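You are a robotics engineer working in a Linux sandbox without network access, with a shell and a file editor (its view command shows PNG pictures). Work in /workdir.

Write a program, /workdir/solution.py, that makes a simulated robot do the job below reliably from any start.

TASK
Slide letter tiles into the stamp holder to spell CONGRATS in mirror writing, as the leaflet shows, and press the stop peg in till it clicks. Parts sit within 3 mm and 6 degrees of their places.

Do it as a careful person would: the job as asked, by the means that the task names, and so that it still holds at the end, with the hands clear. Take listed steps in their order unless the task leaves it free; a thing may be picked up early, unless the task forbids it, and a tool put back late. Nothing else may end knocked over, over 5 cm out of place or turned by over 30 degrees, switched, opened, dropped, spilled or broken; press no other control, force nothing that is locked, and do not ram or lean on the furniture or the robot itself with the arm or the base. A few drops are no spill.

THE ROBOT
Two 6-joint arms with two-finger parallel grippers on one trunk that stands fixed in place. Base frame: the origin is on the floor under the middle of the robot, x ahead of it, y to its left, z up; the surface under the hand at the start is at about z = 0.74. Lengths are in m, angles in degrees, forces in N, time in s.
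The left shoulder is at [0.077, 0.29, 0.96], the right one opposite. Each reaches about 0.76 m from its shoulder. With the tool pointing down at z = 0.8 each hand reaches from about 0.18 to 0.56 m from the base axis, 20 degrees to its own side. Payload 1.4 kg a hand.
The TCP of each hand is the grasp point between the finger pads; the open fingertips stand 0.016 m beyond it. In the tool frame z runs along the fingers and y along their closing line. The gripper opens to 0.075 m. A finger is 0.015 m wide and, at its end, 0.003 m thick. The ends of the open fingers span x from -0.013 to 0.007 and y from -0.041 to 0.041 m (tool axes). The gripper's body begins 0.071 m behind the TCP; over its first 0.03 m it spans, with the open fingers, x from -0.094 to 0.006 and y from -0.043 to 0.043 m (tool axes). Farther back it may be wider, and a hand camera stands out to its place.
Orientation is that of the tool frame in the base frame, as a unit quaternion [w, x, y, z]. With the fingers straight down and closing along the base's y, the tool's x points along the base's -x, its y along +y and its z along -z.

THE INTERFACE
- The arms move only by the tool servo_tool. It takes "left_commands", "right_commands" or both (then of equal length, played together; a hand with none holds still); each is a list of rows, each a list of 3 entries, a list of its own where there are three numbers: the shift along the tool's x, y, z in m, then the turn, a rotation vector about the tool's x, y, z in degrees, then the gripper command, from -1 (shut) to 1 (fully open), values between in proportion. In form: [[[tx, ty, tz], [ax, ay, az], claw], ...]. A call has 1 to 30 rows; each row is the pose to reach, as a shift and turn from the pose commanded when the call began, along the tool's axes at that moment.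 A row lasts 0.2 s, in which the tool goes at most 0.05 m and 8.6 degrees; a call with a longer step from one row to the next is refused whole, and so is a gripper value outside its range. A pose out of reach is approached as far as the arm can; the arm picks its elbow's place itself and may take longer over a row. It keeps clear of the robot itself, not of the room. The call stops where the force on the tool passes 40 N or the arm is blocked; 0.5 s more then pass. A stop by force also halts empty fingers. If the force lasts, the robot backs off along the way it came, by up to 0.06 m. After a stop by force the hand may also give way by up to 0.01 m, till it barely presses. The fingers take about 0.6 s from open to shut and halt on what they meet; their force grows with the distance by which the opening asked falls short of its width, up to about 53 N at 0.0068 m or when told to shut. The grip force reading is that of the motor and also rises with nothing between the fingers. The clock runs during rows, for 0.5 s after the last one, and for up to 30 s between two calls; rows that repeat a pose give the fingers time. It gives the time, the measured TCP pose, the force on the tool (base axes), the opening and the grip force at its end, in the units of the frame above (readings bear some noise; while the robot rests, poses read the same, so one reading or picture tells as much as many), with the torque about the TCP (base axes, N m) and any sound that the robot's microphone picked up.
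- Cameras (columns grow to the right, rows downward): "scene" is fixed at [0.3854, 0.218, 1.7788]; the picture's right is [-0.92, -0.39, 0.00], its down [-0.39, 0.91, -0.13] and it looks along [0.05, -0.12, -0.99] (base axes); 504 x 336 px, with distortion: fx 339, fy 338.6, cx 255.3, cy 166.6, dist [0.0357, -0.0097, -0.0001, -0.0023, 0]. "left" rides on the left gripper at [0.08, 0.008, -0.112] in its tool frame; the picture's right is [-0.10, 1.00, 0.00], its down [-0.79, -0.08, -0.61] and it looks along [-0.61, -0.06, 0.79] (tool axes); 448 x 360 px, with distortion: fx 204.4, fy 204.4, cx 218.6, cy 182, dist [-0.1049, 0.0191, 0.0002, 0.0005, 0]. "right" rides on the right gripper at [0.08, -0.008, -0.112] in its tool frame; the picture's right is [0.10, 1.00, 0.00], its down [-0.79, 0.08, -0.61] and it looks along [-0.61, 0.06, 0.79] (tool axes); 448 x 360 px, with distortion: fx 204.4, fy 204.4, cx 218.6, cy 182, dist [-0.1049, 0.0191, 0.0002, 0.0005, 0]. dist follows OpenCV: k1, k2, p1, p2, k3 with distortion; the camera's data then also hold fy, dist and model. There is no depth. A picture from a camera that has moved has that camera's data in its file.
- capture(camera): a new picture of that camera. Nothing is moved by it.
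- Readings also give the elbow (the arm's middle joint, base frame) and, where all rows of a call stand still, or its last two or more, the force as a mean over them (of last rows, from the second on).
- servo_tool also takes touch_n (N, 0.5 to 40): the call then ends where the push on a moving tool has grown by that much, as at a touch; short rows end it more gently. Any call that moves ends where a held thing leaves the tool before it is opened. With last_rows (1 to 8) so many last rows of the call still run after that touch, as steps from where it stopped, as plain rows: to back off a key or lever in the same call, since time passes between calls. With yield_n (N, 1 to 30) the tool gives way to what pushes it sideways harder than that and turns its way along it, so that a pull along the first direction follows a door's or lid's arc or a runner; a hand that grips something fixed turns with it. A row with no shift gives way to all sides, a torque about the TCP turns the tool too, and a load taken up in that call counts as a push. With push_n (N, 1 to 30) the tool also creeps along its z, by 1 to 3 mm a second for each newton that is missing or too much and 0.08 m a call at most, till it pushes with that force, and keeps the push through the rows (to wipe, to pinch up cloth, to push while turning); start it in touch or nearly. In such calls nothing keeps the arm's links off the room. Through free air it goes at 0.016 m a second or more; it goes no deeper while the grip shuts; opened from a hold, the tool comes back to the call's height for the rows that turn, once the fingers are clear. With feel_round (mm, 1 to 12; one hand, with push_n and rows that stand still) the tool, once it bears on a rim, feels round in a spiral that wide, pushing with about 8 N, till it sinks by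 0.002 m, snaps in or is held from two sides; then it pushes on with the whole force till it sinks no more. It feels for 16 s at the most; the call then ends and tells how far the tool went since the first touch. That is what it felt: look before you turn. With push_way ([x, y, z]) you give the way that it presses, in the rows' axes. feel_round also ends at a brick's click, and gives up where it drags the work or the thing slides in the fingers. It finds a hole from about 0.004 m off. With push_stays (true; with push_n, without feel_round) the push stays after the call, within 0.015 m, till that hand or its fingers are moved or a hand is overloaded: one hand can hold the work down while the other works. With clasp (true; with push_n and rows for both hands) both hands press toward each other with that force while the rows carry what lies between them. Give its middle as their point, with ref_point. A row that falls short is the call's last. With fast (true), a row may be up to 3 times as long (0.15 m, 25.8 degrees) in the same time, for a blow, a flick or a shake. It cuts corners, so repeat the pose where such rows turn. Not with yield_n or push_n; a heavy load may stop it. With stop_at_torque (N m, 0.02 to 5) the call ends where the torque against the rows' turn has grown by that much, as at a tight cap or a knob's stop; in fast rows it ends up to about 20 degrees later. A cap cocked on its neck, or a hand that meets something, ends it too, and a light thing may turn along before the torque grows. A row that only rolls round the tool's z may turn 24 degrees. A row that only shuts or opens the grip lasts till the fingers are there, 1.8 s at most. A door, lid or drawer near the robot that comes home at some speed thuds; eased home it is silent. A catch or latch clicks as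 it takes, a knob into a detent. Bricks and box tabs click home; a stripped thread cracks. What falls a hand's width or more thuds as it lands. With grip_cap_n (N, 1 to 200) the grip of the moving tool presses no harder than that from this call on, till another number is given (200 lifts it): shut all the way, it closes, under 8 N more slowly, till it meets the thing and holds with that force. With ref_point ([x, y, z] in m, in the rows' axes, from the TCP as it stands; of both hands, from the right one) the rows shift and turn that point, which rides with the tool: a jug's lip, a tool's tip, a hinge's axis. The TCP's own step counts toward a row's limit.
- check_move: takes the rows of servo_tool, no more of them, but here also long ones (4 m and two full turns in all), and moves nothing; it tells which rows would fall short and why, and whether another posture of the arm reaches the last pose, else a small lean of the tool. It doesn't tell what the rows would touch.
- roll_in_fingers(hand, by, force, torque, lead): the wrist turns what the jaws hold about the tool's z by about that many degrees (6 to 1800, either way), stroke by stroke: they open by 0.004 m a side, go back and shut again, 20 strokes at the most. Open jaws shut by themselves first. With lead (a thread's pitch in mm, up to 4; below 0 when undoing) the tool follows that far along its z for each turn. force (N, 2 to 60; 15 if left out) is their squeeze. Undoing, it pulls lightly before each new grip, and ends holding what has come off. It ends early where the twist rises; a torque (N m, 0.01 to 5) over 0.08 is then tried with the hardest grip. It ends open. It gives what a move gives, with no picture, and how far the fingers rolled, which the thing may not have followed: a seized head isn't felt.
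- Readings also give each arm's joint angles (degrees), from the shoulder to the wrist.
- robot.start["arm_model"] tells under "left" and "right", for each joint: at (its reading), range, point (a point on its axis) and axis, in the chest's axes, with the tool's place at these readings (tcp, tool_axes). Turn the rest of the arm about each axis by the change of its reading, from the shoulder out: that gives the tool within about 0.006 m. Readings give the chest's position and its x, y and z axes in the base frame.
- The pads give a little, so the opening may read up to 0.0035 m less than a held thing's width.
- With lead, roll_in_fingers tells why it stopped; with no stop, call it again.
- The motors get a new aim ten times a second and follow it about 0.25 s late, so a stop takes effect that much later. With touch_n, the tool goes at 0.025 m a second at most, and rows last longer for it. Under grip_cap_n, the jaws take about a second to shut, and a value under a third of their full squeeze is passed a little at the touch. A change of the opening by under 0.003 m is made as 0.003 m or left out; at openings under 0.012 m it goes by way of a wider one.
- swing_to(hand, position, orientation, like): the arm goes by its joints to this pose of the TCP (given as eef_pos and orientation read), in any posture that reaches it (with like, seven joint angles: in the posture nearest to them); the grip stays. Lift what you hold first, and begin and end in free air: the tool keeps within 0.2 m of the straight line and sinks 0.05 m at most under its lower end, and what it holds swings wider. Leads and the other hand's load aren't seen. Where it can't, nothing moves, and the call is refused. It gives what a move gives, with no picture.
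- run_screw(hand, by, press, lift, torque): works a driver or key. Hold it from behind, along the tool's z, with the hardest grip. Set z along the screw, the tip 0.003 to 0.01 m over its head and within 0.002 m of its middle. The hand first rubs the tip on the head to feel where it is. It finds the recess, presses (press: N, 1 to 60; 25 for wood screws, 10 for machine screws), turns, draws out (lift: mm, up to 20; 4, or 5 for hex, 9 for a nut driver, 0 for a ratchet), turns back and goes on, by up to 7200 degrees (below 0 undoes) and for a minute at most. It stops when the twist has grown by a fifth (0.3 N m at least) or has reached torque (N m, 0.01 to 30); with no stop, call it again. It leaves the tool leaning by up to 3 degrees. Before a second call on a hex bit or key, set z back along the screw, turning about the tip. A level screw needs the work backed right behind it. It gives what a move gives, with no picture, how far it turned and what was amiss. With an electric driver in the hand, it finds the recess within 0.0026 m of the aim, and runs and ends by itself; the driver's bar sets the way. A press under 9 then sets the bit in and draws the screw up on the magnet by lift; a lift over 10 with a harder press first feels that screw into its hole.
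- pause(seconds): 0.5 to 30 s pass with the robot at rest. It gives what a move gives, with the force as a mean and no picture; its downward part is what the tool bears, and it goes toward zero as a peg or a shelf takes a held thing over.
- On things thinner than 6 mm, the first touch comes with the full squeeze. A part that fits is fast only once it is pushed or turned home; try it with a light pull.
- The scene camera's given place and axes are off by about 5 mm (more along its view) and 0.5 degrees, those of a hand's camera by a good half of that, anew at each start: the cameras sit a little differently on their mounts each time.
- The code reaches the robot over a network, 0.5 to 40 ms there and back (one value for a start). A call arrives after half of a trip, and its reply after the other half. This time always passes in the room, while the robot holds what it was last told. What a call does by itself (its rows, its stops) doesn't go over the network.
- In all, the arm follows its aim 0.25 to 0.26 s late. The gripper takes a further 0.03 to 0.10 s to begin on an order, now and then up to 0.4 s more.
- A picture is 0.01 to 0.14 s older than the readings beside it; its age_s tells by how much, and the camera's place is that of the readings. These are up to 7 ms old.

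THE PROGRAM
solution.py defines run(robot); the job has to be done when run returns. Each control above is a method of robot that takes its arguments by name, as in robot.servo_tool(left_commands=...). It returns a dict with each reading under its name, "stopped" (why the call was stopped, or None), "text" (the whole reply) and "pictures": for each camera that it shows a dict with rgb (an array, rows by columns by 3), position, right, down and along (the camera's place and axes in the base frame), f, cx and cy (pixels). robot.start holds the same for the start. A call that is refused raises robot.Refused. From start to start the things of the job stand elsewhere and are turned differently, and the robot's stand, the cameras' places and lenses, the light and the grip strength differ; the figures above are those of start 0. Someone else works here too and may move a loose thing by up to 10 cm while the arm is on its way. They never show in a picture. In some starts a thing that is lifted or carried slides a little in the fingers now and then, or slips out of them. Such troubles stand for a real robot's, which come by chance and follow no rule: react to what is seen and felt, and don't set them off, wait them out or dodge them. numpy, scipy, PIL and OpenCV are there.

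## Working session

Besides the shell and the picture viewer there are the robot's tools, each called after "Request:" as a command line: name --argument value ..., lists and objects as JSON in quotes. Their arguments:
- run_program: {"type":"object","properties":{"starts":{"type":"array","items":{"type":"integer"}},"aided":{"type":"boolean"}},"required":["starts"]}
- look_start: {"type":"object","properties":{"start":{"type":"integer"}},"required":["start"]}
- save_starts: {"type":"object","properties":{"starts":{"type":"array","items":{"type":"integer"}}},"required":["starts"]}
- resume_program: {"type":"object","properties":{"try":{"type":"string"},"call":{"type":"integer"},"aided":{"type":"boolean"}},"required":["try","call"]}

Start 0 reads:
time: 0.0
left_eef_pos: [0.3073, 0.1248, 0.9632]
left_orientation: [-0.003, 0.008, 1.0, -0.005]
left_contact_force: [-0.1, -0.7, -0.5]
left_wrist_torque: [0.01, 0.0, -0.03]
left_grip_width: 0.075
left_gripper_force: 0.1
left_joint angles: [30.8, 14.9, 0.0, 91.5, 73.6, 89.3, 29.9]
left_elbow: [0.1361, 0.255, 1.215]
right_eef_pos: [0.2659, -0.4588, 1.009]
right_orientation: [-0.003, 0.007, 1.0, -0.005]
right_contact_force: [-1.1, -0.6, 0.1]
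right_wrist_torque: [0.02, -0.01, -0.01]
right_grip_width: 0.075
right_gripper_force: 0.0
right_joint angles: [-32.2, 5.5, 0.0, 92.3, 82.1, 90.7, -31.4]
right_elbow: [0.098, -0.3241, 1.223]
chest position: [0.0001, -0.0, 0.9598]
chest axes: [[1.0, 0.0, 0.0], [0.0, 1.0, 0.0], [0.0, 0.0, 1.0]]
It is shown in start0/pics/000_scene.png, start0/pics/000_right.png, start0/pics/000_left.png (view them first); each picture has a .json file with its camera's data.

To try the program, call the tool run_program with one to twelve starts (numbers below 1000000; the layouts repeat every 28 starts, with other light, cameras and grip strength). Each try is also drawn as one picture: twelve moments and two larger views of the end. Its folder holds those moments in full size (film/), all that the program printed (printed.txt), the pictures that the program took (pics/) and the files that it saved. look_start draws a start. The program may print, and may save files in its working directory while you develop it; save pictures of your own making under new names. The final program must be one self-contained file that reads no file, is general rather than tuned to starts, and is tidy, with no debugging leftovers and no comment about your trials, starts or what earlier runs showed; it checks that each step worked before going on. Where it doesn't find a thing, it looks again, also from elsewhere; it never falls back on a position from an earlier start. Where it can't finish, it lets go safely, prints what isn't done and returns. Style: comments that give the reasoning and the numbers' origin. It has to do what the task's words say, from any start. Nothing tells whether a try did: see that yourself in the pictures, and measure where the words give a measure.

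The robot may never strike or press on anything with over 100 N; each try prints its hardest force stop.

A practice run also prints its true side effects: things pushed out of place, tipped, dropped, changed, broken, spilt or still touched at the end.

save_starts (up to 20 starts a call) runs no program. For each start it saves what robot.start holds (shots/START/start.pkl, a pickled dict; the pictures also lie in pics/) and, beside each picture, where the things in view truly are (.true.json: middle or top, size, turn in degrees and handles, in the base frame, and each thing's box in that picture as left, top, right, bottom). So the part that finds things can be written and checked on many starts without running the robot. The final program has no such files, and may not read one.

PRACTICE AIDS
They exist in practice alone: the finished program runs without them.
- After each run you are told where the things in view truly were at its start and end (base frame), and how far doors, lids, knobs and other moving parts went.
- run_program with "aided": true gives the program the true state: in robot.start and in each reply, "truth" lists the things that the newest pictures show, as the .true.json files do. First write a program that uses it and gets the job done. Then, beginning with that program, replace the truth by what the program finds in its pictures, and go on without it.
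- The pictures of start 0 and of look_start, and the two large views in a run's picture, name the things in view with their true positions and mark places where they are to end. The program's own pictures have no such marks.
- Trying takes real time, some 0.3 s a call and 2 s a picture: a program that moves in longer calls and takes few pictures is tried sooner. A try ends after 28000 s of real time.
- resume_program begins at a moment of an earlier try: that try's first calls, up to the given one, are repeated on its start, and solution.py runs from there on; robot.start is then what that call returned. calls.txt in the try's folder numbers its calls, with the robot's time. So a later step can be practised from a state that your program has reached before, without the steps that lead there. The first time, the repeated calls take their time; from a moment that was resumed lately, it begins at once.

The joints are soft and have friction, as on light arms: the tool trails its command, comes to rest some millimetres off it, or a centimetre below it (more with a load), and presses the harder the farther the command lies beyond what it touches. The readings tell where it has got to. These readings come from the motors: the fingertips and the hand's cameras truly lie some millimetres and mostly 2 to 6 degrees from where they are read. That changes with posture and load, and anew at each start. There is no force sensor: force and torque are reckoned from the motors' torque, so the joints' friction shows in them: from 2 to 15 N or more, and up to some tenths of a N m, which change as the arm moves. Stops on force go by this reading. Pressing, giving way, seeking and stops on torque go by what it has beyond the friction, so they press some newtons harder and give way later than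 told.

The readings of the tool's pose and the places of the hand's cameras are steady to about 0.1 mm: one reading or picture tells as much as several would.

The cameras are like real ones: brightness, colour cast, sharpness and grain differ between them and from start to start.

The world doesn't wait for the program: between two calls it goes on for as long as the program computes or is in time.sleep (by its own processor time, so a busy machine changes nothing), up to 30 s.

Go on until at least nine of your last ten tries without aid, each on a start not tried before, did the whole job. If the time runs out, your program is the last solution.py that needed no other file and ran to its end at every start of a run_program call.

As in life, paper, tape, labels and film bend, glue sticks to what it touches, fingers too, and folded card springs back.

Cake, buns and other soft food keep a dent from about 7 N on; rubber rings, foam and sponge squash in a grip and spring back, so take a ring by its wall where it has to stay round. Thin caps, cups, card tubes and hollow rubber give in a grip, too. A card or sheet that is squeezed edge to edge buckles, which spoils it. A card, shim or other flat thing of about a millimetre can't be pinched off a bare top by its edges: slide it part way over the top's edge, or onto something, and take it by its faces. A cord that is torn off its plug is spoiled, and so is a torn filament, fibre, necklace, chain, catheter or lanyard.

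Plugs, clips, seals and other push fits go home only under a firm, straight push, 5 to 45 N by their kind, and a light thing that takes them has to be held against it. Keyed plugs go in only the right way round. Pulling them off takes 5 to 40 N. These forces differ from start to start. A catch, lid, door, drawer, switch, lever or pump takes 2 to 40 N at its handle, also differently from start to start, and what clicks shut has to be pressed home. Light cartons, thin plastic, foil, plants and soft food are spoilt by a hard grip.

```bash
cd /workdir; ls -laR . | head -60; cat start0/pics/*.json; nproc; free -g; python3 -V
```

```text
.:
total 16
drwxr-xr-x  4 agent agent 4096 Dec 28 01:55 .
drwxr-xr-x 22 root  root  4096 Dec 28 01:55 ..
drwxr-xr-x  2 agent agent 4096 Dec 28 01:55 pics
drwxr-xr-x  3 agent agent 4096 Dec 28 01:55 start0

./pics:
total 8
drwxr-xr-x 2 agent agent 4096 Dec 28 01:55 .
drwxr-xr-x 4 agent agent 4096 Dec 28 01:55 ..

./start0:
total 12
drwxr-xr-x 3 agent agent 4096 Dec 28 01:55 .
drwxr-xr-x 4 agent agent 4096 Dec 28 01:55 ..
drwxr-xr-x 2 agent agent 4096 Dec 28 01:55 pics

./start0/pics:
total 740
drwxr-xr-x 2 agent agent   4096 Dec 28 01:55 .
drwxr-xr-x 3 agent agent   4096 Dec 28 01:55 ..
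-rw-r--r-- 1 agent agent    277 Jan  1  1970 000_left.json
-rw-r--r-- 1 agent agent 258110 Jan  1  1970 000_left.png
-rw-r--r-- 1 agent agent    278 Jan  1  1970 000_right.json
-rw-r--r-- 1 agent agent 224772 Jan  1  1970 000_right.png
-rw-r--r-- 1 agent agent    277 Jan  1  1970 000_scene.json
-rw-r--r-- 1 agent agent 249045 Jan  1  1970 000_scene.png
{"position": [0.2281, 0.1359, 1.0752], "right": [0.1118, 0.9936, -0.0135], "down": [0.7895, -0.0806, 0.6086], "along": [0.6036, -0.0787, -0.7934], "f": 204.4, "cx": 218.6, "cy": 182.0, "fy": 204.4, "dist": [-0.1049, 0.0191, 0.0002, 0.0005, 0], "model": "radial", "age_s": 0.04}{"position": [0.1864, -0.4639, 1.1203], "right": [-0.0853, 0.9963, -0.0117], "down": [0.7909, 0.0749, 0.6073], "along": [0.6059, 0.0425, -0.7943], "f": 204.4, "cx": 218.6, "cy": 182.0, "fy": 204.4, "dist": [-0.1049, 0.0191, 0.0002, 0.0005, 0], "model": "radial", "age_s": 0.018}{"position": [0.3854, 0.218, 1.7788], "right": [-0.9197, -0.3926, 0.0], "down": [-0.3891, 0.9114, -0.1341], "along": [0.0527, -0.1234, -0.991], "f": 339.0, "cx": 255.3, "cy": 166.6, "fy": 338.6, "dist": [0.0357, -0.0097, -0.0001, -0.0023, 0], "model": "radial", "age_s": 0.088}2
               total        used        free      shared  buff/cache   available
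Mem:               3           0           3           0           0           3
Swap:              0           0           0
Python 3.13.15
```

View /workdir/start0/pics/000_scene.png

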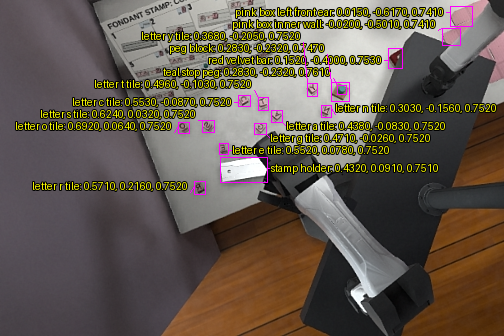

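View /workdir/start0/pics/000_right.png

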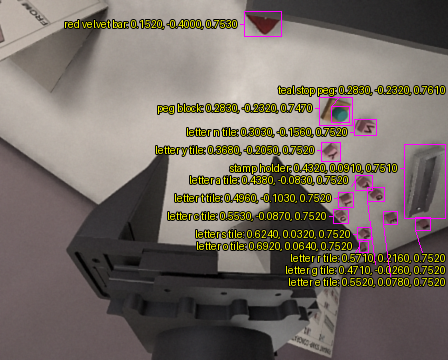

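View /workdir/start0/pics/000_left.png

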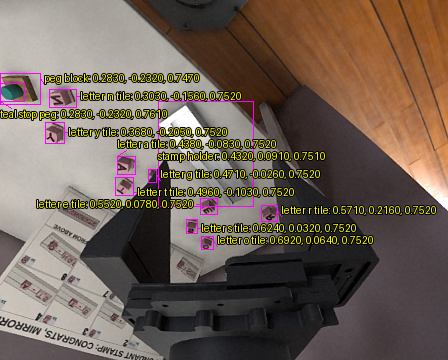

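Request:
save_starts --starts '[0,1,2,3,4,5,6,7,8,9,10,11,12,13,14,15,16,17,18,19]'

```text
shots/0: start.pkl, pics/000_scene.true.json, pics/000_right.true.json, pics/000_left.true.json
shots/1: start.pkl, pics/000_scene.true.json, pics/000_right.true.json, pics/000_left.true.json
shots/2: start.pkl, pics/000_scene.true.json, pics/000_right.true.json, pics/000_left.true.json
shots/3: start.pkl, pics/000_scene.true.json, pics/000_right.true.json, pics/000_left.true.json
shots/4: start.pkl, pics/000_scene.true.json, pics/000_right.true.json, pics/000_left.true.json
shots/5: start.pkl, pics/000_scene.true.json, pics/000_right.true.json, pics/000_left.true.json
shots/6: start.pkl, pics/000_scene.true.json, pics/000_right.true.json, pics/000_left.true.json
shots/7: start.pkl, pics/000_scene.true.json, pics/000_right.true.json, pics/000_left.true.json
shots/8: start.pkl, pics/000_scene.true.json, pics/000_right.true.json, pics/000_left.true.json
shots/9: start.pkl, pics/000_scene.true.json, pics/000_right.true.json, pics/000_left.true.json
shots/10: start.pkl, pics/000_scene.true.json, pics/000_right.true.json, pics/000_left.true.json
shots/11: start.pkl, pics/000_scene.true.json, pics/000_right.true.json, pics/000_left.true.json
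shots/12: start.pkl, pics/000_scene.true.json, pics/000_right.true.json, pics/000_left.true.json
shots/13: start.pkl, pics/000_scene.true.json, pics/000_right.true.json, pics/000_left.true.json
shots/14: start.pkl, pics/000_scene.true.json, pics/000_right.true.json, pics/000_left.true.json
shots/15: start.pkl, pics/000_scene.true.json, pics/000_right.true.json, pics/000_left.true.json
shots/16: start.pkl, pics/000_scene.true.json, pics/000_right.true.json, pics/000_left.true.json
shots/17: start.pkl, pics/000_scene.true.json, pics/000_right.true.json, pics/000_left.true.json
shots/18: start.pkl, pics/000_scene.true.json, pics/000_right.true.json, pics/000_left.true.json
shots/19: start.pkl, pics/000_scene.true.json, pics/000_right.true.json, pics/000_left.true.json
```

Request:
look_start --start 1

```text
time: 0.0
left_eef_pos: [0.3194, 0.0969, 0.9587]
left_orientation: [0.004, 0.008, 1.0, 0.0]
left_contact_force: [-0.3, 0.6, -0.2]
left_wrist_torque: [-0.01, -0.04, 0.03]
left_grip_width: 0.075
left_gripper_force: 0.0
left_joint angles: [34.0, 20.4, 0.0, 85.2, 74.1, 90.2, 33.1]
left_elbow: [0.1529, 0.2372, 1.2069]
right_eef_pos: [0.3008, -0.1417, 0.9582]
right_orientation: [-0.003, -0.004, 1.0, 0.007]
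right_contact_force: [0.4, 0.0, -0.2]
right_wrist_torque: [-0.01, 0.0, 0.0]
right_grip_width: 0.075
right_gripper_force: 0.0
right_joint angles: [28.7, 11.8, 0.0, 96.5, 71.5, 89.1, 28.1]
right_elbow: [0.125, -0.2651, 1.2181]
chest position: [0.0, -0.0001, 0.9598]
chest axes: [[1.0, 0.0, 0.0], [0.0, 1.0, 0.0], [0.0, 0.0, 1.0]]
head pan, tilt: [-15.7, 63.6]
pictures: runs/002_start1/pics/000_scene.png, runs/002_start1/pics/000_right.png, runs/002_start1/pics/000_left.png
```

```bash
cd /workdir; ls -R shots/0 runs; cat shots/0/pics/000_scene.true.json; echo; python3 -c "
import pickle
d=pickle.load(open('shots/0/start.pkl','rb'))
for k,v in d.items():
    if k=='pictures':
        for c,p in v.items(): print(c,{a:(b if a!='rgb' else b.shape) for a,b in p.items()})
    else: print(k,repr(v))
"
```

```text
runs:
002_start1

runs/002_start1:
pics

runs/002_start1/pics:
000_left.json
000_left.png
000_right.json
000_right.png
000_scene.json
000_scene.png

shots/0:
pics
start.pkl

shots/0/pics:
000_left.json
000_left.png
000_left.true.json
000_right.json
000_right.png
000_right.true.json
000_scene.json
000_scene.png
000_scene.true.json
{"time_s": 0.0, "things": [{"name": "stamp holder", "centre": [0.432, 0.091, 0.751], "size": [0.222, 0.058, 0.022], "yaw": 32.0, "tilt": 0, "foot_top_z": [0.74, 0.762], "box": [220, 157, 267, 182]}, {"name": "letter s tile", "centre": [0.624, 0.032, 0.752], "size": [0.022, 0.032, 0.024], "yaw": -102.0, "tilt": 0, "foot_top_z": [0.74, 0.763], "box": [202, 120, 214, 132]}, {"name": "letter t tile", "centre": [0.496, -0.103, 0.752], "size": [0.022, 0.032, 0.024], "yaw": -137.0, "tilt": 0, "foot_top_z": [0.74, 0.763], "box": [258, 97, 268, 110]}, {"name": "letter a tile", "centre": [0.438, -0.083, 0.752], "size": [0.022, 0.032, 0.024], "yaw": -20.0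, "tilt": 0, "foot_top_z": [0.74, 0.763], "box": [271, 110, 282, 122]}, {"name": "letter r tile", "centre": [0.571, 0.216, 0.752], "size": [0.022, 0.032, 0.024], "yaw": -128.0, "tilt": 0, "foot_top_z": [0.74, 0.763], "box": [194, 181, 205, 194]}, {"name": "letter g tile", "centre": [0.471, -0.026, 0.752], "size": [0.022, 0.032, 0.024], "yaw": 163.0, "tilt": 0, "foot_top_z": [0.74, 0.763], "box": [254, 123, 266, 134]}, {"name": "letter n tile", "centre": [0.303, -0.156, 0.752], "size": [0.022, 0.032, 0.024], "yaw": 180.0, "tilt": 0, "foot_top_z": [0.74, 0.763], "box": [321, 105, 331, 117]}, {"name": "letter o tile", "centre": [0.692, 0.064, 0.752], "size": [0.022, 0.032, 0.024], "yaw": 55.0, "tilt": 0, "foot_top_z": [0.74, 0.763], "box": [178, 122, 189, 133]}, {"name": "letter c tile", "centre": [0.553, -0.087, 0.752], "size": [0.022, 0.032, 0.024], "yaw": -36.0, "tilt": 0, "foot_top_z": [0.74, 0.763], "box": [238, 95, 250, 106]}, {"name": "teal stop peg", "centre": [0.283, -0.232, 0.761], "size": [0.022, 0.022, 0.03], "yaw": 175.0, "tilt": 0, "foot_top_z": [0.746, 0.776], "box": [337, 85, 346, 94]}, {"name": "red velvet bar", "centre": [0.152, -0.4, 0.753], "size": [0.046, 0.046, 0.026], "yaw": -126.0, "tilt": 0, "foot_top_z": [0.74, 0.765], "box": [388, 48, 402, 68]}, {"name": "letter e tile", "centre": [0.552, 0.078, 0.752], "size": [0.022, 0.032, 0.024], "yaw": -144.0, "tilt": 0, "foot_top_z": [0.74, 0.763], "box": [219, 143, 228, 154]}, {"name": "peg block", "centre": [0.283, -0.232, 0.747], "size": [0.04, 0.04, 0.014], "yaw": -95.0, "tilt": 0, "foot_top_z": [0.74, 0.754], "box": [331, 82, 349, 101]}, {"name": "letter y tile", "centre": [0.368, -0.205, 0.752], "size": [0.022, 0.032, 0.024], "yaw": -119.0, "tilt": 0, "foot_top_z": [0.74, 0.763], "box": [307, 83, 317,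 96]}, {"name": "pink box inner wall", "centre": [-0.02, -0.501, 0.741], "handles": [[-0.008, -0.489, 0.741]], "moves": "turns", "axis": [0.71, -0.71, 0.0], "pivot": [-0.038, -0.519, 0.741], "now": -0.0, "shut_open": [90.0, 0.0], "box": [442, 28, 460, 45]}, {"name": "pink box left front ear", "centre": [0.015, -0.617, 0.741], "handles": [[0.024, -0.594, 0.741]], "moves": "turns", "axis": [0.71, -0.71, 0.0], "pivot": [-0.005, -0.638, 0.741], "now": -0.0, "shut_open": [90.0, 0.0], "box": [450, 6, 472, 26]}]}
stopped None
text 'time: 0.0\nleft_eef_pos: [0.3073, 0.1248, 0.9632]\nleft_orientation: [-0.003, 0.008, 1.0, -0.005]\nleft_contact_force: [-0.1, -0.7, -0.5]\nleft_wrist_torque: [0.01, 0.0, -0.03]\nleft_grip_width: 0.075\nleft_gripper_force: 0.1\nleft_joint angles: [30.8, 14.9, 0.0, 91.5, 73.6, 89.3, 29.9]\nleft_elbow: [0.1361, 0.255, 1.215]\nright_eef_pos: [0.2659, -0.4588, 1.009]\nright_orientation: [-0.003, 0.007, 1.0, -0.005]\nright_contact_force: [-1.1, -0.6, 0.1]\nright_wrist_torque: [0.02, -0.01, -0.01]\nright_grip_width: 0.075\nright_gripper_force: 0.0\nright_joint angles: [-32.2, 5.5, 0.0, 92.3, 82.1, 90.7, -31.4]\nright_elbow: [0.098, -0.3241, 1.223]\nchest position: [0.0001, -0.0, 0.9598]\nchest axes: [[1.0, 0.0, 0.0], [0.0, 1.0, 0.0], [0.0, 0.0, 1.0]]'
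time 0.0
left_eef_pos [0.3073, 0.1248, 0.9632]
left_orientation [-0.003, 0.008, 1.0, -0.005]
left_contact_force [-0.1, -0.7, -0.5]
left_wrist_torque [0.01, 0.0, -0.03]
left_grip_width 0.075
left_gripper_force 0.1
left_joint angles [30.8, 14.9, 0.0, 91.5, 73.6, 89.3, 29.9]
left_elbow [0.1361, 0.255, 1.215]
right_eef_pos [0.2659, -0.4588, 1.009]
right_orientation [-0.003, 0.007, 1.0, -0.005]
right_contact_force [-1.1, -0.6, 0.1]
right_wrist_torque [0.02, -0.01, -0.01]
right_grip_width 0.075
right_gripper_force 0.0
right_joint angles [-32.2, 5.5, 0.0, 92.3, 82.1, 90.7, -31.4]
right_elbow [0.098, -0.3241, 1.223]
chest position [0.0001, -0.0, 0.9598]
chest axes [[1.0, 0.0, 0.0], [0.0, 1.0, 0.0], [0.0, 0.0, 1.0]]
scene {'position': array([0.3854, 0.218 , 1.7788]), 'right': array([-0.9197, -0.3926,  0.    ]), 'down': array([-0.3891,  0.9114, -0.1341]), 'along': array([ 0.0527, -0.1234, -0.991 ]), 'f': 339.0, 'cx': 255.3, 'cy': 166.6, 'fy': 338.6, 'dist': array([ 0.0357, -0.0097, -0.0001, -0.0023,  0.    ]), 'model': 'radial', 'age_s': 0.088, 'rgb': (336, 504, 3)}
right {'position': array([ 0.1864, -0.4639,  1.1203]), 'right': array([-0.0853,  0.9963, -0.0117]), 'down': array([0.7909, 0.0749, 0.6073]), 'along': array([ 0.6059,  0.0425, -0.7943]), 'f': 204.4, 'cx': 218.6, 'cy': 182.0, 'fy': 204.4, 'dist': array([-0.1049,  0.0191,  0.0002,  0.0005,  0.    ]), 'model': 'radial', 'age_s': 0.018, 'rgb': (360, 448, 3)}
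left {'position': array([0.2281, 0.1359, 1.0752]), 'right': array([ 0.1118,  0.9936, -0.0135]), 'down': array([ 0.7895, -0.0806,  0.6086]), 'along': array([ 0.6036, -0.0787, -0.7934]), 'f': 204.4, 'cx': 218.6, 'cy': 182.0, 'fy': 204.4, 'dist': array([-0.1049,  0.0191,  0.0002,  0.0005,  0.    ]), 'model': 'radial', 'age_s': 0.04, 'rgb': (360, 448, 3)}
arm_model {'left': {'at': [30.76, 14.93, 0.0, 91.46, 73.58, 89.27, 29.87], 'range': [[-148.0, 173.0], [-88.0, 118.0], [0.0, 0.0], [2.0, 175.0], [-88.0, 88.0], [2.0, 178.0], [-118.0, 118.0]], 'point': [[0.06, 0.3, -0.0409], [0.0772, 0.2898, 0.0], [0.0772, 0.2898, 0.0], [0.1356, 0.255, 0.2551], [0.3521, 0.1261, 0.2435], [0.3861, 0.1059, 0.1695], [0.352, 0.1257, 0.1342]], 'axis': [[0.0, 0.0, -1.0], [0.5114, 0.8594, 0.0], [0.0, 0.0, 0.0], [0.5114, 0.8594, 0.0], [0.5114, 0.8594, 0.0], [0.8594, -0.5114, 0.0006], [0.006, 0.0112, 0.9999]], 'slides': [False, False, False, False, False, False, False], 'tcp': [0.3072, 0.1249, 0.0035], 'tool_axes': [[-0.9999, 0.0155, 0.0058], [0.0154, 0.9998, -0.0113], [-0.006, -0.0112, -0.9999]]}, 'right': {'at': [-32.18, 5.47, 0.0, 92.33, 82.13, 90.66, -31.41], 'range': [[-148.0, 173.0], [-88.0, 118.0], [0.0, 0.0], [2.0, 175.0], [-88.0, 88.0], [2.0, 178.0], [-118.0, 118.0]], 'point': [[0.06, -0.3, -0.0409], [0.0769, -0.3106, 0.0], [0.0769, -0.3106, 0.0], [0.0982, -0.324, 0.2628], [0.3106, -0.4576, 0.289], [0.3441, -0.4787, 0.2151], [0.3105, -0.4581, 0.1797]], 'axis': [[0.0, 0.0, 1.0], [0.5326, 0.8464, 0.0], [0.0, 0.0, 0.0], [0.5326, 0.8464, 0.0], [0.5326, 0.8464, 0.0], [-0.8464, 0.5326, -0.0013], [-0.005, -0.0104, -0.9999]], 'slides': [False, False, False, False, False, False, False], 'tcp': [0.2658, -0.4588, 0.0489], 'tool_axes': [[-0.9999, 0.0134, 0.0049], [0.0134, 0.9999, -0.0104], [-0.005, -0.0104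, -0.9999]]}}
```

View /workdir/runs/002_start1/pics/000_scene.png

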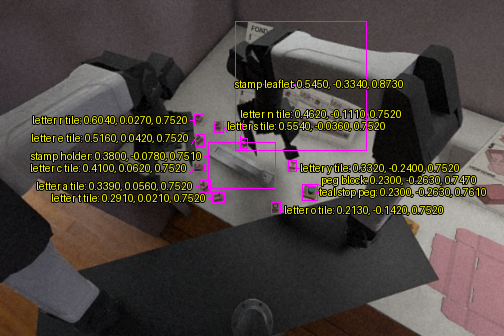

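View /workdir/runs/002_start1/pics/000_left.png

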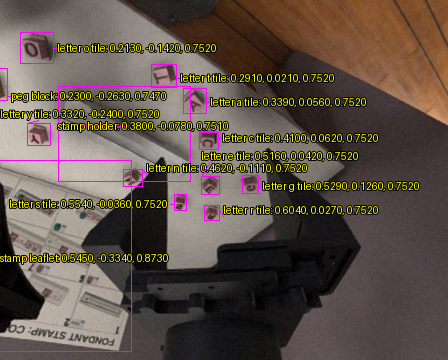

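Request:
save_starts --starts '[20,21,22,23,24,25,26,27,28,29,30,31]'

```text
shots/20: start.pkl, pics/000_scene.true.json, pics/000_right.true.json, pics/000_left.true.json
shots/21: start.pkl, pics/000_scene.true.json, pics/000_right.true.json, pics/000_left.true.json
shots/22: start.pkl, pics/000_scene.true.json, pics/000_right.true.json, pics/000_left.true.json
shots/23: start.pkl, pics/000_scene.true.json, pics/000_right.true.json, pics/000_left.true.json
shots/24: start.pkl, pics/000_scene.true.json, pics/000_right.true.json, pics/000_left.true.json
shots/25: start.pkl, pics/000_scene.true.json, pics/000_right.true.json, pics/000_left.true.json
shots/26: start.pkl, pics/000_scene.true.json, pics/000_right.true.json, pics/000_left.true.json
shots/27: start.pkl, pics/000_scene.true.json, pics/000_right.true.json, pics/000_left.true.json
shots/28: start.pkl, pics/000_scene.true.json, pics/000_right.true.json, pics/000_left.true.json
shots/29: start.pkl, pics/000_scene.true.json, pics/000_right.true.json, pics/000_left.true.json
shots/30: start.pkl, pics/000_scene.true.json, pics/000_right.true.json, pics/000_left.true.json
shots/31: start.pkl, pics/000_scene.true.json, pics/000_right.true.json, pics/000_left.true.json
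```

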